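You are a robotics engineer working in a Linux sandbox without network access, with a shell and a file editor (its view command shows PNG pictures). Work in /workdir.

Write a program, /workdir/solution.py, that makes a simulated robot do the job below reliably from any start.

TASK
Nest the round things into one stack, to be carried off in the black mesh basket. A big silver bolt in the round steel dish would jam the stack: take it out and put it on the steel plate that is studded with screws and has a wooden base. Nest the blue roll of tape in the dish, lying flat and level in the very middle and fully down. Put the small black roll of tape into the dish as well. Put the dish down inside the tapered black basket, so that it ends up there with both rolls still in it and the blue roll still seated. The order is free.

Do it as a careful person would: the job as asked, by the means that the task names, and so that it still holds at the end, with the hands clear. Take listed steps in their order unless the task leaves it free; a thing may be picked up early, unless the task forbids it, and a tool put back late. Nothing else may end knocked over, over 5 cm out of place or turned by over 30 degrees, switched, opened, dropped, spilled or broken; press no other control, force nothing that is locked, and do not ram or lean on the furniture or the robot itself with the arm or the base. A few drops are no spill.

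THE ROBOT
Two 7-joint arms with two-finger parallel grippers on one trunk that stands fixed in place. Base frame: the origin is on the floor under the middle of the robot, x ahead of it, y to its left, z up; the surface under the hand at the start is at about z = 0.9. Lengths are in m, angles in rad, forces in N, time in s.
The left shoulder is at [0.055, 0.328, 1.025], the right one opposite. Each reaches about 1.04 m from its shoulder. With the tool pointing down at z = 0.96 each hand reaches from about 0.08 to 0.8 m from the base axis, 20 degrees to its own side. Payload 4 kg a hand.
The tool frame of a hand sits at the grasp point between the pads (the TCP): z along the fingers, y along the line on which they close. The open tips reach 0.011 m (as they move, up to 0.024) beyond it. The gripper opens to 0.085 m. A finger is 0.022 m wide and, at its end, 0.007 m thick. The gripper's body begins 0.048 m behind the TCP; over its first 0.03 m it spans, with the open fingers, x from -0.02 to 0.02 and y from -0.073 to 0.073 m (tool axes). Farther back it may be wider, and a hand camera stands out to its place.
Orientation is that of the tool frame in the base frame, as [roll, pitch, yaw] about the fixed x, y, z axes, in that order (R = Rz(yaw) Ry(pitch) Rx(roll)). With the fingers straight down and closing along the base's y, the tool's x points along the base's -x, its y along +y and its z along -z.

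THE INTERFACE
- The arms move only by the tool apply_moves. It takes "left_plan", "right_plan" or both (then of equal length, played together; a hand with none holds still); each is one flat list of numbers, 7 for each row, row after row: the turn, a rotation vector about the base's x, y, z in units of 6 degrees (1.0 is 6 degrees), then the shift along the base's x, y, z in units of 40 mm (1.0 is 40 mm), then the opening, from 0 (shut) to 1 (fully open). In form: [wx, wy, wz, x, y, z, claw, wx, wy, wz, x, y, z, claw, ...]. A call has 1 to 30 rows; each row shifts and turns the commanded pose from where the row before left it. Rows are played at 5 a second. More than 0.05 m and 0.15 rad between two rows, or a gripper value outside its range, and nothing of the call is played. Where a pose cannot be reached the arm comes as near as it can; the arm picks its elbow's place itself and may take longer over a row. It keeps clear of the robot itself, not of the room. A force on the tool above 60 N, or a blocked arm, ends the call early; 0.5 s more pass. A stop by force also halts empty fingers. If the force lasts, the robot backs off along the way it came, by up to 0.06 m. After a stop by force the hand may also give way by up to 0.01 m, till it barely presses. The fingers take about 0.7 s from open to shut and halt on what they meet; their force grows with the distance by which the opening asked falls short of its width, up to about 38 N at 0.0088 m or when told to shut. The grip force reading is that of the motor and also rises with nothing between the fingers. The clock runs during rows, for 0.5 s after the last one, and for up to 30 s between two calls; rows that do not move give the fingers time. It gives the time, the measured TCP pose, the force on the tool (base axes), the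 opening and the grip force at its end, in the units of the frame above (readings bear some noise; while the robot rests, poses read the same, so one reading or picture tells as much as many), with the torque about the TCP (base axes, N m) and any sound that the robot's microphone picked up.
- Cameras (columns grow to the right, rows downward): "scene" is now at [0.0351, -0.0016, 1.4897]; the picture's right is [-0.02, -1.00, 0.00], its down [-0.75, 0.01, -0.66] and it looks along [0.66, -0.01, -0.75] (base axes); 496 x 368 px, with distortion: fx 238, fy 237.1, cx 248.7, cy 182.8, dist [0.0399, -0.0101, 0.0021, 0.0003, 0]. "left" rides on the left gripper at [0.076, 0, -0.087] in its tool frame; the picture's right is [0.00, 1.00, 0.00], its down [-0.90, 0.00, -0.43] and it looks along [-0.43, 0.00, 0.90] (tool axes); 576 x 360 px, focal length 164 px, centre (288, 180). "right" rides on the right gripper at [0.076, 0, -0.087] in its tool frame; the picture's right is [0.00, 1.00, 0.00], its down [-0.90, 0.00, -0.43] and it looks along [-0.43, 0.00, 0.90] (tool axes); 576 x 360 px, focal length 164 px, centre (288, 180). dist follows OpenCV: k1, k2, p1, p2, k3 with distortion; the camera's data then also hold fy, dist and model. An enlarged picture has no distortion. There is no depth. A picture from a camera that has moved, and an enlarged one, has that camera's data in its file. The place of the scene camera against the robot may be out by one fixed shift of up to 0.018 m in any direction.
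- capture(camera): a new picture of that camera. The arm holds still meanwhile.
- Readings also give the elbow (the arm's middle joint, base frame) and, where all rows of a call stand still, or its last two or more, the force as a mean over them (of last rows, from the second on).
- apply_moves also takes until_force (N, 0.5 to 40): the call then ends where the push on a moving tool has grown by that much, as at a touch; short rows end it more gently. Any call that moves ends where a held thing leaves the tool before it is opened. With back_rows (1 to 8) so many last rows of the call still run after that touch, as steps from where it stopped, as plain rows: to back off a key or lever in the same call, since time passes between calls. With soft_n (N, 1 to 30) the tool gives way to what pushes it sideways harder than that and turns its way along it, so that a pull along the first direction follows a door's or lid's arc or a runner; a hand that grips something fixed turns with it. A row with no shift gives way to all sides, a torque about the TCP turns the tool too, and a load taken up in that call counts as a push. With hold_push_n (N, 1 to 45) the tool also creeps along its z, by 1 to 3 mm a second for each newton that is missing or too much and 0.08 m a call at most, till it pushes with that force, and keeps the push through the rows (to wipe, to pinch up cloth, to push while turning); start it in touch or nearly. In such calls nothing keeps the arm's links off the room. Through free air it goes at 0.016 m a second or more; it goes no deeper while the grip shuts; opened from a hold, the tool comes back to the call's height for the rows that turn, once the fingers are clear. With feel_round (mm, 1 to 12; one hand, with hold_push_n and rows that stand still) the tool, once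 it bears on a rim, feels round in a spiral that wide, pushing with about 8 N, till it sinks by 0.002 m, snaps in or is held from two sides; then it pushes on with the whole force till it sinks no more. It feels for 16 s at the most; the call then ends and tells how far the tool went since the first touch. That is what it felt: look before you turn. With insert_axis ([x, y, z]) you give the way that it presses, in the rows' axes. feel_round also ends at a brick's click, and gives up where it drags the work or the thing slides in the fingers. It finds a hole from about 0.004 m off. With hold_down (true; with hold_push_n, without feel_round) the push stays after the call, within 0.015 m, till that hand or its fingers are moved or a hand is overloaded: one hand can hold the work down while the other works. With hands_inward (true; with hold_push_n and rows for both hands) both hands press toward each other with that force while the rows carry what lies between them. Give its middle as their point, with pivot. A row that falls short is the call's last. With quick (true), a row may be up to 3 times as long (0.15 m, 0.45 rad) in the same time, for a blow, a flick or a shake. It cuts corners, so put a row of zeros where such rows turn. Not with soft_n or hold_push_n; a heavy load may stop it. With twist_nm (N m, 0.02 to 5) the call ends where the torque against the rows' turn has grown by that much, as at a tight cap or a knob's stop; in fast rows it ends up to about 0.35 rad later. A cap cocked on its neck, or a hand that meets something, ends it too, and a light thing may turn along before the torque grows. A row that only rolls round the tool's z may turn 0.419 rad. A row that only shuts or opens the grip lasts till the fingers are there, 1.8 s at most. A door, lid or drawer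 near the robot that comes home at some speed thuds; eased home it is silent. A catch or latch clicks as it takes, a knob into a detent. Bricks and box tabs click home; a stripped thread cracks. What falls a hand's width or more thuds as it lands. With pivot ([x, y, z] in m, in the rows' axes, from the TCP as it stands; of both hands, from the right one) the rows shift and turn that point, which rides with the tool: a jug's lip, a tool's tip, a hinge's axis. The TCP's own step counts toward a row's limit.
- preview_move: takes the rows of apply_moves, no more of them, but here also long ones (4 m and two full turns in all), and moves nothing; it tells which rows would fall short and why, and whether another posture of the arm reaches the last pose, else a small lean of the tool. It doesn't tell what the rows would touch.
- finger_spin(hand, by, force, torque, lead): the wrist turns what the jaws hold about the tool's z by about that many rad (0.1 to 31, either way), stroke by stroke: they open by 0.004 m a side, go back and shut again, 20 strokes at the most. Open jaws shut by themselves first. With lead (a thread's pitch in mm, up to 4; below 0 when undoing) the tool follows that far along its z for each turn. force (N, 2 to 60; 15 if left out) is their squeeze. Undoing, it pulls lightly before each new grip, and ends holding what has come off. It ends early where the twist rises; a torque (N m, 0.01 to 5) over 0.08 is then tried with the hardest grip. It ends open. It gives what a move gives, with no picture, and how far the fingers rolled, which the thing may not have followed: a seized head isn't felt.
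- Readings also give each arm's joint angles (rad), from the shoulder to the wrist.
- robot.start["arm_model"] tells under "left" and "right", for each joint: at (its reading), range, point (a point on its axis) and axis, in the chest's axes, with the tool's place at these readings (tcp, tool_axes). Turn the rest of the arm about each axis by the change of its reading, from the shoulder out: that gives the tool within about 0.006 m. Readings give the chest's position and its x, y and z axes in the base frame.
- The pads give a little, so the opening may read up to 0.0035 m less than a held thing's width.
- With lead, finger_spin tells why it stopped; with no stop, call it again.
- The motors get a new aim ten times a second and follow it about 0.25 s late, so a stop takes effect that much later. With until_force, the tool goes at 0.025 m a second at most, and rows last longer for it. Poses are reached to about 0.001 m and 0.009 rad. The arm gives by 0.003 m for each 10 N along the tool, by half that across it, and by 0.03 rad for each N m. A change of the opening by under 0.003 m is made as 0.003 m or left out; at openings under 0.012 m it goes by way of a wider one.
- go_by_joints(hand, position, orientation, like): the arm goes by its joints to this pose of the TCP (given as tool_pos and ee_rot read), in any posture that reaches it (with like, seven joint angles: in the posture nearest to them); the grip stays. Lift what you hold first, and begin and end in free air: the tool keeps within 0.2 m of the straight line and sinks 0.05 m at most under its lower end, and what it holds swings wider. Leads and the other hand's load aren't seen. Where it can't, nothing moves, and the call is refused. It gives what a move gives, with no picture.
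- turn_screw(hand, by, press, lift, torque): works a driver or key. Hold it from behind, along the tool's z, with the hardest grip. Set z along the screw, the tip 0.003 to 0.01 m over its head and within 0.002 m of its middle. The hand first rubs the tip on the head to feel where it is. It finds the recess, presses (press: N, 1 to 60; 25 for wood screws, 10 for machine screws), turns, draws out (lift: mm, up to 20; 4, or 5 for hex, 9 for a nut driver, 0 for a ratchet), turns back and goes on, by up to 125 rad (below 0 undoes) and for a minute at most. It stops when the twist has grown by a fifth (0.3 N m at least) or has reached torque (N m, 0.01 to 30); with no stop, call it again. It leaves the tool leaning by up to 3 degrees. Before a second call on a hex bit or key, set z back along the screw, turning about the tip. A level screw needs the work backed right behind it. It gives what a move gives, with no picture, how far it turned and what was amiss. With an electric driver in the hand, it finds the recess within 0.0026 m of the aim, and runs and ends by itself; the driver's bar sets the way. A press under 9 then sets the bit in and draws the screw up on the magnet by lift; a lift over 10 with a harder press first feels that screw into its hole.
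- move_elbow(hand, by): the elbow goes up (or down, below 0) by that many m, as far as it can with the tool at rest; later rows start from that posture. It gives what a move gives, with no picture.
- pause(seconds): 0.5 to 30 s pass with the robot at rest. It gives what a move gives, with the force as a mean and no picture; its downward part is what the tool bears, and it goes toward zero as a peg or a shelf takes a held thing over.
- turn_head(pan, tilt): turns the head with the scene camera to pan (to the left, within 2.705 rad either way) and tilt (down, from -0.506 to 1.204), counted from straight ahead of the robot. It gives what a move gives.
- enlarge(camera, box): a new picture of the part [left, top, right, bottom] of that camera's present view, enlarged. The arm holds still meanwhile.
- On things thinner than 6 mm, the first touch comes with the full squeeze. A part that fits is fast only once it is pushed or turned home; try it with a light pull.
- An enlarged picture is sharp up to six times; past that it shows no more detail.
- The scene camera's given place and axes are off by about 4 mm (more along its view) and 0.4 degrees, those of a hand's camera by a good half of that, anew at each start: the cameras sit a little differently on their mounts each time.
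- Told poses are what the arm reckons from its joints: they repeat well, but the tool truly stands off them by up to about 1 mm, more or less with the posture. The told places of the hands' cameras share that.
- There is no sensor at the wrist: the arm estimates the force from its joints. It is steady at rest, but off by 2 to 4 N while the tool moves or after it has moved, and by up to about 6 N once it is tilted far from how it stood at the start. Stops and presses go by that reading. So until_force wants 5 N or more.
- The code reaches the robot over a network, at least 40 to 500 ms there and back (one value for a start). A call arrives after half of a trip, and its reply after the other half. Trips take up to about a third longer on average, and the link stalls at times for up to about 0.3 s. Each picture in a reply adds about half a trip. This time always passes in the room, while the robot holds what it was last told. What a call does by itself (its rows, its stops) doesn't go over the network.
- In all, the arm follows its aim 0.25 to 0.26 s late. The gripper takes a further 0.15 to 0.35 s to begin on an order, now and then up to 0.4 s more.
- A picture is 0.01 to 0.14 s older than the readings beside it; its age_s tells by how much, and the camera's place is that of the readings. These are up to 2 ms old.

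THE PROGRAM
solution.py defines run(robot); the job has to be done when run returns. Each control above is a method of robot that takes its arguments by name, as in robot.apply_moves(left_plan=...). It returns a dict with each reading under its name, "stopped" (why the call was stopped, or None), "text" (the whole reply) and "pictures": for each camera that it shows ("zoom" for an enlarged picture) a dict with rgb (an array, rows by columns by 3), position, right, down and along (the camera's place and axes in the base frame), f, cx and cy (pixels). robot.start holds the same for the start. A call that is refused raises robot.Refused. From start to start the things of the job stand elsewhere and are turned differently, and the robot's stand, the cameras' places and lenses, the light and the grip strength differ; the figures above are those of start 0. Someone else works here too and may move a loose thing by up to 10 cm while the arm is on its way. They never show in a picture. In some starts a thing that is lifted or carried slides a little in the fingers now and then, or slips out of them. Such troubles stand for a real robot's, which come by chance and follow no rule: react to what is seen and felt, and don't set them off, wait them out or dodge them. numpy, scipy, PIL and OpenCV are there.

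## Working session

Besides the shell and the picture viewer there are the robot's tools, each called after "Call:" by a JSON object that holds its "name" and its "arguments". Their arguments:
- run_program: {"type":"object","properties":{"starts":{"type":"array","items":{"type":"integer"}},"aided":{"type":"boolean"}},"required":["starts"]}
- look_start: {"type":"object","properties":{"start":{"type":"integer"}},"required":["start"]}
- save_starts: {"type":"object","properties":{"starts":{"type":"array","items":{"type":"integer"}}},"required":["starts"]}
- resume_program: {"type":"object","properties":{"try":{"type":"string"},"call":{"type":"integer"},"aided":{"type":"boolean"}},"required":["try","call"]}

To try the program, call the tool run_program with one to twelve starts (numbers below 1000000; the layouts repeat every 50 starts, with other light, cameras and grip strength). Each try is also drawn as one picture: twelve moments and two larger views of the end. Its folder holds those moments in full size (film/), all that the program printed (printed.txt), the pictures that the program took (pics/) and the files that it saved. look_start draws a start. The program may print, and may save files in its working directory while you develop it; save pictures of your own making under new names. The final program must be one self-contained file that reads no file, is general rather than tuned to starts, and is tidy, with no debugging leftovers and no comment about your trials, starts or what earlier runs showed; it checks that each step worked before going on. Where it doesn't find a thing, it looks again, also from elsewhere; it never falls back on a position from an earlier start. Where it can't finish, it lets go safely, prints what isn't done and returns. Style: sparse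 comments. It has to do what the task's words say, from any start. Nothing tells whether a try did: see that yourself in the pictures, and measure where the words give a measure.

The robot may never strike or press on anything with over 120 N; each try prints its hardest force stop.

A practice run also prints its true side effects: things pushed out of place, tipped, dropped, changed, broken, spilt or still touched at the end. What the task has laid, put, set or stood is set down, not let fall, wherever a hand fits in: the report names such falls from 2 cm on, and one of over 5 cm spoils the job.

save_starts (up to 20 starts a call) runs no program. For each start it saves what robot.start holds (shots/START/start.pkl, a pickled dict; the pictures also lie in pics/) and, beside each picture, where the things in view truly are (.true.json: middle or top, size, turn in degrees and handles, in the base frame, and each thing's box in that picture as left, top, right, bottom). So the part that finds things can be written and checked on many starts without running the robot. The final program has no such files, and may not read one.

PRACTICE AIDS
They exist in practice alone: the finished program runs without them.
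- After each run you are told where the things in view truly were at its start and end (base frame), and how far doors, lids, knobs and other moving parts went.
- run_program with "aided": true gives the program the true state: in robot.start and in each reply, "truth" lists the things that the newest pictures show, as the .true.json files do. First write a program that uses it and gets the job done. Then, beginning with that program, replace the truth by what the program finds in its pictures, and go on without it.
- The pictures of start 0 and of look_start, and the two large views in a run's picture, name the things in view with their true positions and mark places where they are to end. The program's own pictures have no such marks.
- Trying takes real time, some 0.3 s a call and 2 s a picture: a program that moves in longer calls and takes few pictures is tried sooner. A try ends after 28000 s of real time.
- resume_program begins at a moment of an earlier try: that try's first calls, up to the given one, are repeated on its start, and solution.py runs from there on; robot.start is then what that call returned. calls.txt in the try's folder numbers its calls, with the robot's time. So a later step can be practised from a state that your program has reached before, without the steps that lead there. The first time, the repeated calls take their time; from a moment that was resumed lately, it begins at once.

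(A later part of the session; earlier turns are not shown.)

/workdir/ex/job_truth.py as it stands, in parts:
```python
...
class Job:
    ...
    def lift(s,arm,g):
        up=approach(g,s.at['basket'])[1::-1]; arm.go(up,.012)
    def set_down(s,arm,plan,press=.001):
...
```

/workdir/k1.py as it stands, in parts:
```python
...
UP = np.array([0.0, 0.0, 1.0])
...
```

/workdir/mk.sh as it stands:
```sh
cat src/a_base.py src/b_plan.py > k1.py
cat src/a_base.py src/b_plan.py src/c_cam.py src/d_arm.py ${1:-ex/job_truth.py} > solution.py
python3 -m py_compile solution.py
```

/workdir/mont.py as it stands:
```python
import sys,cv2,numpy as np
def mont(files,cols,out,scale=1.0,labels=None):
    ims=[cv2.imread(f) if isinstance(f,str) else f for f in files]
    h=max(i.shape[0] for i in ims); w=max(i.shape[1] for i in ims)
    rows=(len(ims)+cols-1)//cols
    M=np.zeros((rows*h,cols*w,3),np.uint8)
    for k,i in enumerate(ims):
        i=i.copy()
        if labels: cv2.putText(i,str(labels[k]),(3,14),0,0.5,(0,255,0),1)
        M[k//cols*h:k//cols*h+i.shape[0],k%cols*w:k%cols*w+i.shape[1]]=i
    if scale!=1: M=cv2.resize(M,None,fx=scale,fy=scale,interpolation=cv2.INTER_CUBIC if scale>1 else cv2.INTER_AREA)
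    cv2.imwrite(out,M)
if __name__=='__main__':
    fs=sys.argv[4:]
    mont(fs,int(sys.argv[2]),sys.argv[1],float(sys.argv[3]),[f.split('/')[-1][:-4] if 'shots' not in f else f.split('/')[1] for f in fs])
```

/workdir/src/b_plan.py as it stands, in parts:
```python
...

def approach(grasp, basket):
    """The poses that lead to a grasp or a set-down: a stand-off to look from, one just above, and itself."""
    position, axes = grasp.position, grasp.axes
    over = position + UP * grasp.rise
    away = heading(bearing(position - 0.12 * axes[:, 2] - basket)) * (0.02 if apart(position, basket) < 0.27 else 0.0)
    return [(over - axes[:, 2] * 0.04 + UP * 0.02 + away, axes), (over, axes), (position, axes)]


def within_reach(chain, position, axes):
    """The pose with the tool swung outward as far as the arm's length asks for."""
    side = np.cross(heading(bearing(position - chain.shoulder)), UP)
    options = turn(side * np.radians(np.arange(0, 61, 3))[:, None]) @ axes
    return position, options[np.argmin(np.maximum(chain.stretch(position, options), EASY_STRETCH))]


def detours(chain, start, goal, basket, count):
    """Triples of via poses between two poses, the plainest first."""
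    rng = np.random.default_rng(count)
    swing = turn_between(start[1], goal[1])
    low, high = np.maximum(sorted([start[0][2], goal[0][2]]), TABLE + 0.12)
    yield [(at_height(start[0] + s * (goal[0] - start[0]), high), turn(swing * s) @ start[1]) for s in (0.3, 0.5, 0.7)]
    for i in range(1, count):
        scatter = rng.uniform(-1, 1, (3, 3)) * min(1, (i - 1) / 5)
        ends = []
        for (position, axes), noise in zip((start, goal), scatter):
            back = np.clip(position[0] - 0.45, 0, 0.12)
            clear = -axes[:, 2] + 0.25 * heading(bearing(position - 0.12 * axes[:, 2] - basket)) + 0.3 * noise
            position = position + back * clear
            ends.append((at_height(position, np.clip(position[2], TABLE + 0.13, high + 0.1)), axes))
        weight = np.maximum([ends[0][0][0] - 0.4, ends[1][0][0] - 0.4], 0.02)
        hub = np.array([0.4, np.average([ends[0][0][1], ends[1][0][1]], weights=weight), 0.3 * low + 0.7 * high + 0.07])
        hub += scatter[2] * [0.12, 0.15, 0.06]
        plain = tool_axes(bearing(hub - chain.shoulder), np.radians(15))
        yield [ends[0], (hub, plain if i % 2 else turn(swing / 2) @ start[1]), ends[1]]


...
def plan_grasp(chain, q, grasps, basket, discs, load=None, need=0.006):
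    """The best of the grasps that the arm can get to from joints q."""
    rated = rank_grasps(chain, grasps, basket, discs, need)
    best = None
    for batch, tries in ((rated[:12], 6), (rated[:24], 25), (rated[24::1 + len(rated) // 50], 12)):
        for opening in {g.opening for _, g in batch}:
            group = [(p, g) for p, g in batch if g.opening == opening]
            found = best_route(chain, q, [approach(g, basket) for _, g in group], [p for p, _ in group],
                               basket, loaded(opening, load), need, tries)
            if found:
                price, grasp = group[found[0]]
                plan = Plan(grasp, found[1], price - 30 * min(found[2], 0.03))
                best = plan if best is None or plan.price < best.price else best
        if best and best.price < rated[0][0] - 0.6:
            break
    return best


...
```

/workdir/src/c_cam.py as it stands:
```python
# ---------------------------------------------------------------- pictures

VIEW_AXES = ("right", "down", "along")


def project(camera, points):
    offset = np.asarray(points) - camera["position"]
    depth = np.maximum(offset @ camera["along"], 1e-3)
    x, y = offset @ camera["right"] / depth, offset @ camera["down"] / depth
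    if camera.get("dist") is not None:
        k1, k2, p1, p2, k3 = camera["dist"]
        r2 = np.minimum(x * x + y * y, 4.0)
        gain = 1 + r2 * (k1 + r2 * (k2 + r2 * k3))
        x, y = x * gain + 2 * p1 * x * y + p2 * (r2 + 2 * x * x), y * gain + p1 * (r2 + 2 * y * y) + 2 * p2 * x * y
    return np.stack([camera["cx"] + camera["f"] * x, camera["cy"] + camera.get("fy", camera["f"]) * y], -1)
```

```bash
cd /workdir && python3 - <<'EOF'
p='src/b_plan.py'; s=open(p).read()
s=s.replace("def approach(grasp, basket):","def approach(chain, grasp, basket):")
s=s.replace("return [(over - axes[:, 2] * 0.04 + UP * 0.02 + away, axes), (over, axes), (position, axes)]","return [within_reach(chain, over - axes[:, 2] * 0.04 + UP * 0.02 + away, axes), (over, axes), (position, axes)]")
s=s.replace("[approach(g, basket) for","[approach(chain, g, basket) for")
a=s.index('def within_reach('); b=s.index('def detours(')
w=s[a:b]; s=s[:a]+s[b:]
s=s.replace("def approach(chain",w+"def approach(chain")
open(p,'w').write(s)
p='ex/job_truth.py'; s=open(p).read()
s=s.replace("approach(g,s.at['basket'])","approach(arm.chain,g,s.at['basket'])")
open(p,'w').write(s)
EOF
sh mk.sh
```

```text
(no output)
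```

Call:
{"name": "run_program", "arguments": {"starts": [1], "aided": true}}

```text
start 1: the program ran to its end; ended at 254 s after 116 calls; force stops 0; side effects: insulating tape is still touched; picture: runs/014_start1/film.png
truly, at the start (base frame, m): ten millimetre bolt middle [0.68, 0.09, 0.923], turned 90.0 degrees; steel test plate middle [0.362, 0.078, 0.916], turned -87.0 degrees; masking tape middle [0.865, 0.221, 0.912], turned -59.0 degrees; steel parts dish middle [0.68, 0.09, 0.921], turned 90.0 degrees; insulating tape middle [0.851, 0.002, 0.909], turned -126.0 degrees; waste paper basket middle [0.673, -0.226, 1.045], turned -175.0 degrees; gauge spindle middle [0.39, 0.409, 0.937], turned to 0.0 degrees (shut 0.0, open 122.0); red peak hand middle [0.384, 0.402, 0.932], turned to 0.0 degrees (shut 0.0, open 124.0); torque gauge middle [0.39, 0.41, 0.915], turned 90.0 degrees; purple case lid middle [0.383, -0.278, 0.909], turned to 190.6 degrees (shut 0.0, open 191.0); extension bar middle [0.323, -0.195, 0.932], turned -90.0 degrees; back cover screw middle [0.322, -0.502, 0.941], turned 90.0 degrees; ratchet collar middle [0.227, -0.308, 0.917], turned to -0.0 degrees (shut -24.0, open 24.0); ratchet screwdriver middle [0.223, -0.369, 0.916], turned -3.0 degrees; magnetic bit holder middle [0.229, -0.261, 0.919], turned to -0.0 degrees (shut 0.0, open 360.0); seven millimetre socket middle [0.348, -0.167, 0.923], turned 79.0 degrees
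truly, at the end (base frame, m): ten millimetre bolt middle [0.362, 0.078, 0.939], turned 92.0 degrees; steel test plate middle [0.362, 0.078, 0.916], turned -87.0 degrees; masking tape middle [0.611, 0.036, 0.912], turned -90.0 degrees; steel parts dish middle [0.664, -0.236, 0.925], turned -20.0 degrees; insulating tape middle [0.69, 0.172, 1.102], turned -108.0 degrees; waste paper basket middle [0.67, -0.233, 1.045], turned -175.0 degrees; box cover plate middle [0.35, -0.55, 0.941], turned 90.0 degrees; front cover screw middle [0.378, -0.598, 0.941], turned 90.0 degrees; die-cast box middle [0.35, -0.55, 0.92], turned 90.0 degrees; ratchet screwdriver middle [0.223, -0.369, 0.916], turned -3.0 degrees; purple case lid middle [0.383, -0.278, 0.909], turned to 190.6 degrees (shut 0.0, open 191.0); ratchet collar middle [0.227, -0.308, 0.917], turned to -0.0 degrees (shut -24.0, open 24.0); penetrating oil can middle [0.28, -0.87, 0.981], turned 110.0 degrees; middle hex bolt middle [0.388, 0.079, 0.928], turned -87.0 degrees; yellow rag middle [0.52, -0.81, 0.903], its own corners [[0.665, -0.915, 0.902], [0.63, -0.678, 0.904], [0.377, -0.707, 0.901], [0.409, -0.951, 0.903]], 95% lying open; magnetic bit holder middle [0.229, -0.261, 0.919], turned to -0.0 degrees (shut 0.0, open 360.0)
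truly, parts that move: gauge spindle turns from 0 (shut) to 122 (open) degrees: 0 at the start, 0 to 0 on the way, 0 at the end; red peak hand turns from 0 (shut) to 124 (open) degrees: 0 at the start, 0 to 0 on the way, 0 at the end; purple case lid turns from 0 (shut) to 191 (open) degrees: 190.6 at the start, 190.6 to 190.6 on the way, 190.6 at the end; ratchet collar turns from -24 (shut) to 24 (open) degrees: -0 at the start, -0 to -0 on the way, -0 at the end; magnetic bit holder turns from 0 (shut) to 360 (open) degrees: -0 at the start, -0 to -0 on the way, -0 at the end; shaft clip slides from 0 (shut) to 2 (open) mm: -0 at the start, -0 to -0 on the way, -0 at the end; clear bit cover turns from 0 (shut) to 200 (open) degrees: 200 at the start, 200 to 200 on the way, 200 at the end
   plan right az 0 tilt 0 o 0.036 price -1.17
 183.4 see blue standoff True [0.605, 0.041, 0.912] 0 -89.0 [0.9, 0.925] tcp [0.6054 0.0414 1.021 ] o 0.036 0.0 F [ 0.6  1.4 -2. ]
 186.3 see blue over True [0.605, 0.041, 0.912] 0 -89.0 [0.9, 0.925] tcp [0.6046 0.041  0.9601] o 0.036 0.1 F [-1.4  0.4 -0.1]
   short 0.0008518811997521657 [0.0008 0.0001 0.0003]
   width 0.07
 192.5 see blue spread True [0.607, 0.039, 0.912] 0 -90.0 [0.9, 0.925] tcp [0.6058 0.041  0.933 ] o 0.07 0.1 F [-0.6 -0.1  0.2]
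 195.8 see blue spreadheld True [0.611, 0.036, 0.912] 0 -90.0 [0.9, 0.925] tcp [0.6055 0.0405 1.0204] o 0.0724 0.2 F [ 0.7  2.  -0.3]
   route gap 0.020138080792185334
 202.7 see basket withroll True [0.67, -0.233, 1.045] 0 -175.0 [0.9, 1.19] tcp [ 0.6476 -0.2379  1.2686] o 0.0724 0.1 F [-0.7  2.1 -4.2]
 202.7 see blue spreadheld2 True [0.611, 0.036, 0.912] 0 -90.0 [0.9, 0.925] tcp [ 0.6476 -0.2379  1.2686] o 0.0724 0.1 F [-0.7  2.1 -4.2]
 211.1 see dish lowblue True [0.664, -0.236, 0.925] 0 -20.0 [0.904, 0.946] tcp [ 0.6639 -0.2358  0.9891] o 0.0724 0.0 F [ 0.8  0.5 -2.4]
 211.1 see blue spreadheld3 True [0.611, 0.036, 0.912] 0 -90.0 [0.9, 0.925] tcp [ 0.6639 -0.2358  0.9891] o 0.0724 0.0 F [ 0.8  0.5 -2.4]
   short 0.00045348197222697394 [-0.0004  0.0002  0.0001]
 219.9 see dish afterblue True [0.664, -0.236, 0.925] 0 -20.0 [0.904, 0.946] tcp [ 0.6637 -0.2355  0.9894] o 0.0364 0.0 F [-1.9  0.9 -1.4]
 219.9 see blue after True [0.611, 0.036, 0.912] 0 -90.0 [0.9, 0.925] tcp [ 0.6637 -0.2355  0.9894] o 0.0364 0.0 F [-1.9  0.9 -1.4]
 225.0 see dish topblue True [0.664, -0.236, 0.925] 0 -20.0 [0.904, 0.946] tcp [ 0.6484 -0.2381  1.2691] o 0.0364 0.1 F [-1.7  2.9 -2.7]
 225.0 see basket top True [0.67, -0.233, 1.045] 0 -175.0 [0.9, 1.19] tcp [ 0.6484 -0.2381  1.2691] o 0.0364 0.1 F [-1.7  2.9 -2.7]
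   route gap 0.0509071448365187
   park [-0.2871  0.0145 -0.3439 -0.007   0.0496 -0.004  -0.051 ]
   plan left az -24 tilt 36 o 0.085 price -0.95
 239.0 see black standoff True [0.851, 0.002, 0.909] 0 -126.0 [0.9, 0.919] tcp [0.8263 0.013  1.0022] o 0.0852 0.1 F [-0.2 -0.4  1.9]
 241.6 see black over True [0.851, 0.002, 0.909] 0 -126.0 [0.9, 0.919] tcp [0.8475 0.0035 0.9509] o 0.0852 0.0 F [-0.1  0.2  2.2]
   short 0.0006177986547824586 [-0.0001  0.0003  0.0005]
   width 0.0604 0.062
 249.7 see black held True [0.83, 0.011, 0.987] 0 -126.0 [0.977, 0.996] tcp [0.8262 0.0126 1.0038] o 0.0604 27.8 F [ 1.3 -0.6 -0.5]
   spot [0.606  0.0401 0.9   ]
TROUBLE no plan
GAVE UP no plan
```

```bash
cd /workdir && cat ex/e3.py ex/lib0.py | cut -c1-220; ls runs; cat runs/00[45]*/printed.txt | cut -c1-220 | head -40; python3 mont.py v/a.png 3 0.8 $(ls runs/014_start1/pics/*zoom.png | tail -15 | head -6)
```

```text
def run(robot):
    b=Bot(robot); S=robot.start['pictures']['scene']
    KK={h:Kin(robot.start,h) for h in('left','right')}
    def zoom(P,hw,tag=''):
        u,v=project(S,P); r=robot.enlarge(camera='scene',box=[int(u-hw),int(v-hw*.75),int(u+hw),int(v+hw*.75)])
        print(tag,[(t['name'][:9],t['centre'],t.get('tilt'),t.get('foot_top_z')) for t in r['truth'] if t['name'] in('masking tape','steel parts dish')])
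    def jump(h,p,R,seed):
        q,e=KK[h].ik(np.array(p),R,seed,up=.5); print('ik',q,e)
        b.last=robot.go_by_joints(hand=h,position=list(map(float,p)),orientation=Rot.from_matrix(R).as_euler('xyz').tolist(),like=q.tolist()); b.show(h)
    T={t['name']:np.array(t['centre']) for t in robot.start['truth']}
    h='left'; c=T['masking tape']; R=frame([0,0,-1],[0,1,0])
    b.jaw(h,.035)
    b.go(h,[c[0],c[1],1.0],R); b.show(h)
    b.go(h,[c[0],c[1],.931],R,step=.02); b.show(h)
    for w in(.048,.052,.056,.062,.07):
        b.jaw(h,w); b.show(h,w)
    zoom(c,40)
    b.go(h,[c[0],c[1],1.0],R,step=.02); b.show(h); zoom(c+[0,0,.08],40,'lifted'); robot.capture(camera=h)
    b.last=robot.pause(seconds=5); b.show(h); zoom(c+[0,0,.08],40,'5s')
    b.go(h,[c[0],c[1],.932],R,step=.02); b.show(h)
    b.jaw(h,.035); b.go(h,[c[0],c[1],1.05],R); zoom(c,40,'down')
    b.go(h,[.4,.4,1.15])
    h='right'; d=T['steel parts dish']; u=unit([d[0]-.055,d[1]+.328,0]); a=np.radians(18)
    z=u*np.sin(a)-np.array([0,0,1])*np.cos(a); R=frame(z,u)
    rim=np.r_[d[:2]-u[:2]*.0725,.942]
    b.go(h,[.35,-.1,1.15]); b.jaw(h,.025)
    jump(h,rim-z*.09,R,[-2.2,.8,0,1,0,1.2,1.5])
    b.go(h,rim-z*.006,R,step=.02); b.show(h); zoom(d,45,'at')
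    b.jaw(h,0); b.show(h); zoom(d,45,'shut')
    b.go(h,rim+[0,0,.05],R,step=.02); b.show(h); zoom(d+[0,0,.05],45,'lifted'); robot.capture(camera=h)
    b.last=robot.pause(seconds=5); b.show(h); zoom(d+[0,0,.05],45,'5s')
    R2=frame([0,0,-1],u)
    b.go(h,rim+[0,0,.05]-u*.03,R2,step=.02); b.show(h); zoom(d+[0,0,.05],45,'upright')
    b.go(h,rim+[0,0,.0]-u*.03,R2,step=.005,until_force=6); b.show(h); zoom(d,45,'touch')
    b.go(h,rim+[0,0,.003]-u*.03,R2,step=.005,until_force=15); b.show(h); zoom(d,45,'pressed')
    b.jaw(h,.02); b.show(h); zoom(d,45,'open')
import numpy as np, cv2, pickle
from scipy.spatial.transform import Rotation as Rot
np.set_printoptions(precision=4,suppress=True,linewidth=160)
def unit(v):
    v=np.asarray(v,float); return v/np.linalg.norm(v)
def frame(z,y):
    z=unit(z); y=np.asarray(y,float); y=unit(y-z*(y@z)); return np.column_stack([np.cross(y,z),y,z])
class Bot:
    def __init__(s,robot):
        s.r=robot; s.last=robot.start
        s.grip={h:min(1,robot.start[h+'_opening']/0.085) for h in('left','right')}
    def pose(s,h):
        return np.array(s.last[h+'_tool_pos']),Rot.from_euler('xyz',s.last[h+'_ee_rot']).as_matrix()
    def rows(s,h,wps,step=0.04,astep=0.13):
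        p,R=s.pose(h); rows=[]
        for q,Q in wps:
            q=np.asarray(q,float); Q=R if Q is None else Q
            w=Rot.from_matrix(Q@R.T).as_rotvec()
            n=int(max(1,np.ceil(np.linalg.norm(q-p)/step),np.ceil(np.linalg.norm(w)/astep)))
            rows+=[list(w/n/np.radians(6))+list((q-p)/n/0.04)+[s.grip[h]]]*n
            p,R=q,Q
        return rows
    def play(s,h,rows,**k):
        for i in range(0,len(rows),30):
            s.last=s.r.apply_moves(**{h+'_plan':[float(x) for r in rows[i:i+30] for x in r]},**k)
            if s.last['stopped']: print('STOP',s.last['stopped']); break
        return s.last
    def go(s,h,p,R=None,step=0.04,astep=0.13,**k):
        return s.play(h,s.rows(h,[(p,R)],step,astep),**k)
    def jaw(s,h,w,n=4):
        s.grip[h]=float(np.clip(w/0.085,0,1)); return s.play(h,[[0]*6+[s.grip[h]]]*n)
    def show(s,h,tag=''):
        L=s.last; print(tag,'t',L['t'],'p',L[h+'_tool_pos'],'r',L[h+'_ee_rot'],'F',L[h+'_ft_force'],'T',L[h+'_torque'],'o',L[h+'_opening'],L[h+'_finger_force'],'el',L[h+'_elbow'],'q',L[h+'_joint angles'])
    def truth(s,name,L=None):
        L=L or s.last
        T=L['truth']; T=T['things'] if isinstance(T,dict) else T
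        for t in T:
            if t['name']==name: return t
def project(c,P):
    d=np.asarray(P,float)-c['position']; z=d@c['along']; x=d@c['right']/z; y=d@c['down']/z
    if 'dist' in c and c['dist'] is not None:
        k1,k2,p1,p2,k3=c['dist']; r2=x*x+y*y; g=1+k1*r2+k2*r2**2+k3*r2**3
        x,y=x*g+2*p1*x*y+p2*(r2+2*x*x),y*g+p1*(r2+2*y*y)+2*p2*x*y
    return np.stack([c['cx']+c['f']*x,c['cy']+c.get('fy',c['f'])*y],-1)
003_start0
004_start0
005_start6
006_start0
007_start0
008_start0
009_start0
010_start0
011_start0
012_start0
013_start1
014_start1
[[-0.7399  0.6727  0.    ]
 [ 0.     -0.      1.    ]
 [ 0.6727  0.7399  0.    ]] [0.3459 0.1184 1.2072]
ik [-2.4252 -0.259  -2.7322  2.1285 -1.8706  1.4201 -3.0243] 0.015879891518901977
 t 10.3 p [0.3454, 0.1184, 1.2074] r [1.571, -0.738, -3.141] F [3.4, -4.0, -3.8] T [0.9, -0.1, 0.33] o 0.0853 0.2 el [0.136, -0.258, 1.4329] q [-2.553, -0.244, -2.887, 2.133, -1.861, 1.377, -3.063]
ik [-2.7739 -0.2312 -3.0243  2.0726 -1.7344  1.3138 -3.0243] 0.509170920090998
 t 24.9 p [0.3456, 0.1186, 1.2072] r [-1.571, -0.834, 0.0] F [3.0, -6.1, -2.7] T [0.63, 0.02, 0.25] o 0.0 30.8 el [0.3599, -0.4992, 1.2668] q [-0.478, 0.974, -1.688, 2.108, 0.833, -0.209, -0.576]
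ik [-0.0797  0.3092 -0.6523  2.1176  1.2672 -1.0725  0.1878] 3.126375436476528e-05
 t 28.5 p [0.3455, 0.1185, 1.2075] r [1.567, -0.74, -3.137] F [3.0, -2.7, -1.7] T [0.47, 0.0, 0.29] o 0.0 29.8 el [0.1841, -0.347, 1.4261] q [-0.084, 0.312, -0.656, 2.117, 1.269, -1.075, 0.187]
 t 4.3 p [0.6507, 0.2934, 0.9999] r [3.142, -0.003, -3.142] F [0.3, -0.1, 0.3] T [0.11, 0.04, 0.08] o 0.0352 0.0 el [0.3631, 0.174, 1.2718] q [-2.707, -0.93, -1.941, 0.915, -0.853, 1.709, -2.735]
 t 5.7 p [0.6512, 0.2902, 0.9308] r [-3.14, 0.002, 3.14] F [0.9, -1.9, -0.1] T [0.36, 0.26, 0.23] o 0.0352 0.0 el [0.3689, 0.1512, 1.2469] q [-2.655, -0.998, -1.937, 1.073, -0.904, 1.562, -2.665]
0.048 t 7.6 p [0.6512, 0.2904, 0.9309] r [-3.142, 0.002, 3.14] F [0.9, -1.5, 0.0] T [0.35, 0.26, 0.24] o 0.0481 0.1 el [0.369, 0.1511, 1.248] q [-2.655, -0.998, -1.937, 1.073, -0.904, 1.562, -2.665]
0.052 t 9.5 p [0.6512, 0.2904, 0.9308] r [-3.142, 0.002, 3.14] F [0.9, -1.8, -0.5] T [0.32, 0.27, 0.25] o 0.0507 0.0 el [0.369, 0.1511, 1.248] q [-2.655, -0.998, -1.937, 1.073, -0.904, 1.562, -2.665]
0.056 t 11.3 p [0.6513, 0.2904, 0.9304] r [-3.142, 0.002, 3.14] F [0.9, -1.6, -1.1] T [0.28, 0.27, 0.26] o 0.0557 0.1 el [0.3691, 0.1499, 1.2472] q [-2.655, -1.0, -1.937, 1.075, -0.904, 1.562, -2.665]
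0.062 t 13.2 p [0.6513, 0.2903, 0.9309] r [-3.142, 0.002, 3.14] F [0.8, -1.6, -0.1] T [0.34, 0.24, 0.22] o 0.064 0.1 el [0.369, 0.1511, 1.2481] q [-2.655, -0.998, -1.937, 1.073, -0.904, 1.562, -2.665]
0.07 t 15.0 p [0.6513, 0.2904, 0.9306] r [-3.142, 0.002, 3.14] F [0.8, -1.6, -0.1] T [0.32, 0.25, 0.25] o 0.0728 0.0 el [0.369, 0.1501, 1.247] q [-2.655, -1.0, -1.937, 1.073, -0.906, 1.562, -2.665]
 [('masking t', [0.651, 0.29, 0.918], 0, [0.905, 0.931]), ('steel par', [0.63, 0.09, 0.921], 0, [0.9, 0.942])]
 t 16.9 p [0.6511, 0.2924, 1.0011] r [-3.142, 0.002, 3.14] F [0.3, 0.1, -2.6] T [-0.12, 0.05, 0.01] o 0.0728 0.0 el [0.363, 0.1719, 1.2711] q [-2.702, -0.932, -1.925, 0.918, -0.866, 1.71, -2.73]
lifted [('masking t', [0.651, 0.292, 0.988], 0, [0.975, 1.001]), ('steel par', [0.63, 0.09, 0.921], 0, [0.9, 0.942])]
 t 23.0 p [0.651, 0.2922, 1.0007] r [-3.142, 0.002, 3.14] F [0.3, 0.1, -2.6] T [-0.11, 0.04, 0.03] o 0.0728 0.2 el [0.363, 0.1719, 1.2711] q [-2.702, -0.932, -1.925, 0.918, -0.866, 1.71, -2.728]
5s [('masking t', [0.651, 0.292, 0.988], 0, [0.975, 1.001]), ('steel par', [0.63, 0.09, 0.921], 0, [0.9, 0.942])]
 t 24.7 p [0.6505, 0.2914, 0.9313] r [-3.14, -0.002, -3.136] F [1.5, -1.5, -2.2] T [0.14, 0.38, 0.03] o 0.0728 0.1 el [0.369, 0.1519, 1.249] q [-2.66, -0.995, -1.948, 1.072, -0.895, 1.562, -2.672]
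down [('masking t', [0.651, 0.292, 0.912], 0, [0.9, 0.925]), ('steel par', [0.63, 0.09, 0.921], 0, [0.9, 0.942])]
ik [-2.0278 -0.6722 -2.1339  1.2648 -0.7032  1.2092  2.0609] 0.00013036825372398966
 t 50.6 p [0.549, 0.0307, 1.0276] r [2.828, -0.003, 2.196] F [-0.9, 0.1, 1.0] T [-0.16, -0.17, -0.07] o 0.0256 0.2 el [0.164, -0.0831, 1.3501] q [-2.026, -0.677, -2.122, 1.264, -0.714, 1.216, 2.063]
 t 52.3 p [0.5695, 0.0468, 0.947] r [2.829, 0.0, 2.201] F [-0.4, 0.4, 1.7] T [0.01, 0.0, -0.15] o 0.0256 0.0 el [0.19, -0.0538, 1.3151] q [-2.063, -0.798, -2.182, 1.318, -0.813, 1.077, 2.131]
at [('masking t', [0.651, 0.292, 0.912], 0, [0.9, 0.925]), ('steel par', [0.63, 0.09, 0.921], 0, [0.9, 0.942])]
 t 54.6 p [0.5698, 0.0465, 0.948] r [2.824, -0.002, 2.196] F [1.3, 0.4, 1.8] T [0.12, 0.0, -0.39] o 0.0051 18.5 el [0.1889, -0.0552, 1.3161] q [-2.061, -0.794, -2.18, 1.323, -0.817, 1.07, 2.131]
shut [('masking t', [0.651, 0.292, 0.912], 0, [0.9, 0.925]), ('steel par', [0.63, 0.09, 0.921], 0, [0.9, 0.942])]
 t 56.1 p [0.5712, 0.0464, 0.9908] r [2.836, 0.0, 2.201] F [-0.5, 0.6, -3.6] T [-0.27, 0.03, -0.12] o 0.0051 18.8 el [0.189, -0.0629, 1.324] q [-2.072, -0.768, -2.15, 1.22, -0.771, 1.192, 2.079]
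lifted [('masking t', [0.651, 0.292, 0.912], 0, [0.9, 0.925]), ('steel par', [0.629, 0.091, 0.96], 4, [0.932, 0.987])]
 t 62.3 p [0.5709, 0.0468, 0.9918] r [2.831, 0.002, 2.21] F [-0.6, 1.2, -3.6] T [-0.32, 0.0, -0.19] o 0.0051 17.5 el [0.1881, -0.0641, 1.3251] q [-2.07, -0.763, -2.152, 1.225, -0.771, 1.185, 2.089]
5s [('masking t', [0.651, 0.292, 0.912], 0, [0.9, 0.925]), ('steel par', [0.629, 0.092, 0.961], 3, [0.934, 0.988])]
 t 63.9 p [0.5475, 0.0301, 0.9908] r [3.14, -0.002, 2.196] F [0.2, 0.7, -2.9] T [-0.21, 0.23, 0.06] o 0.0051 18.3 el [0.245, -0.0551, 1.2851] q [-2.21, -0.892, -2.185, 0.871, -0.693, 1.632, 1.939]
upright [('masking t', [0.651, 0.292, 0.912], 0, [0.9, 0.925]), ('steel par', [0.596, 0.066, 0.94], 21, [0.883, 0.997])]
STOP stopped in row 4 (right hand): the force on the tool changed by as much as was asked; the commanded pose now lies on the row's line, as far along as the tool got
 t 65.6 p [0.5473, 0.0297, 0.9841] r [3.134, 0.003, 2.195] F [0.2, 0.7, -2.5] T [-0.07, -0.12, 0.09] o 0.0047 18.6 el [0.241, -0.052, 1.2849] q [-2.196, -0.894, -2.178, 0.901, -0.695, 1.604, 1.95]
touch [('masking t', [0.651, 0.292, 0.912], 0, [0.9, 0.925]), ('steel par', [0.596, 0.067, 0.934], 20, [0.88, 0.988])]
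 t 68.1 p [0.5473, 0.0289, 0.9501] r [3.13, 0.005, 2.199] F [-4.9, -1.8, 4.8] T [-0.03, -0.65, -0.19] o 0.0101 19.5 el [0.238, -0.043, 1.277] q [-2.171, -0.916, -2.176, 0.988, -0.712, 1.517, 1.986]
pressed [('masking t', [0.651, 0.292, 0.912], 0, [0.9, 0.925]), ('steel par', [0.603, 0.071, 0.922], 1, [0.899, 0.945])]
```

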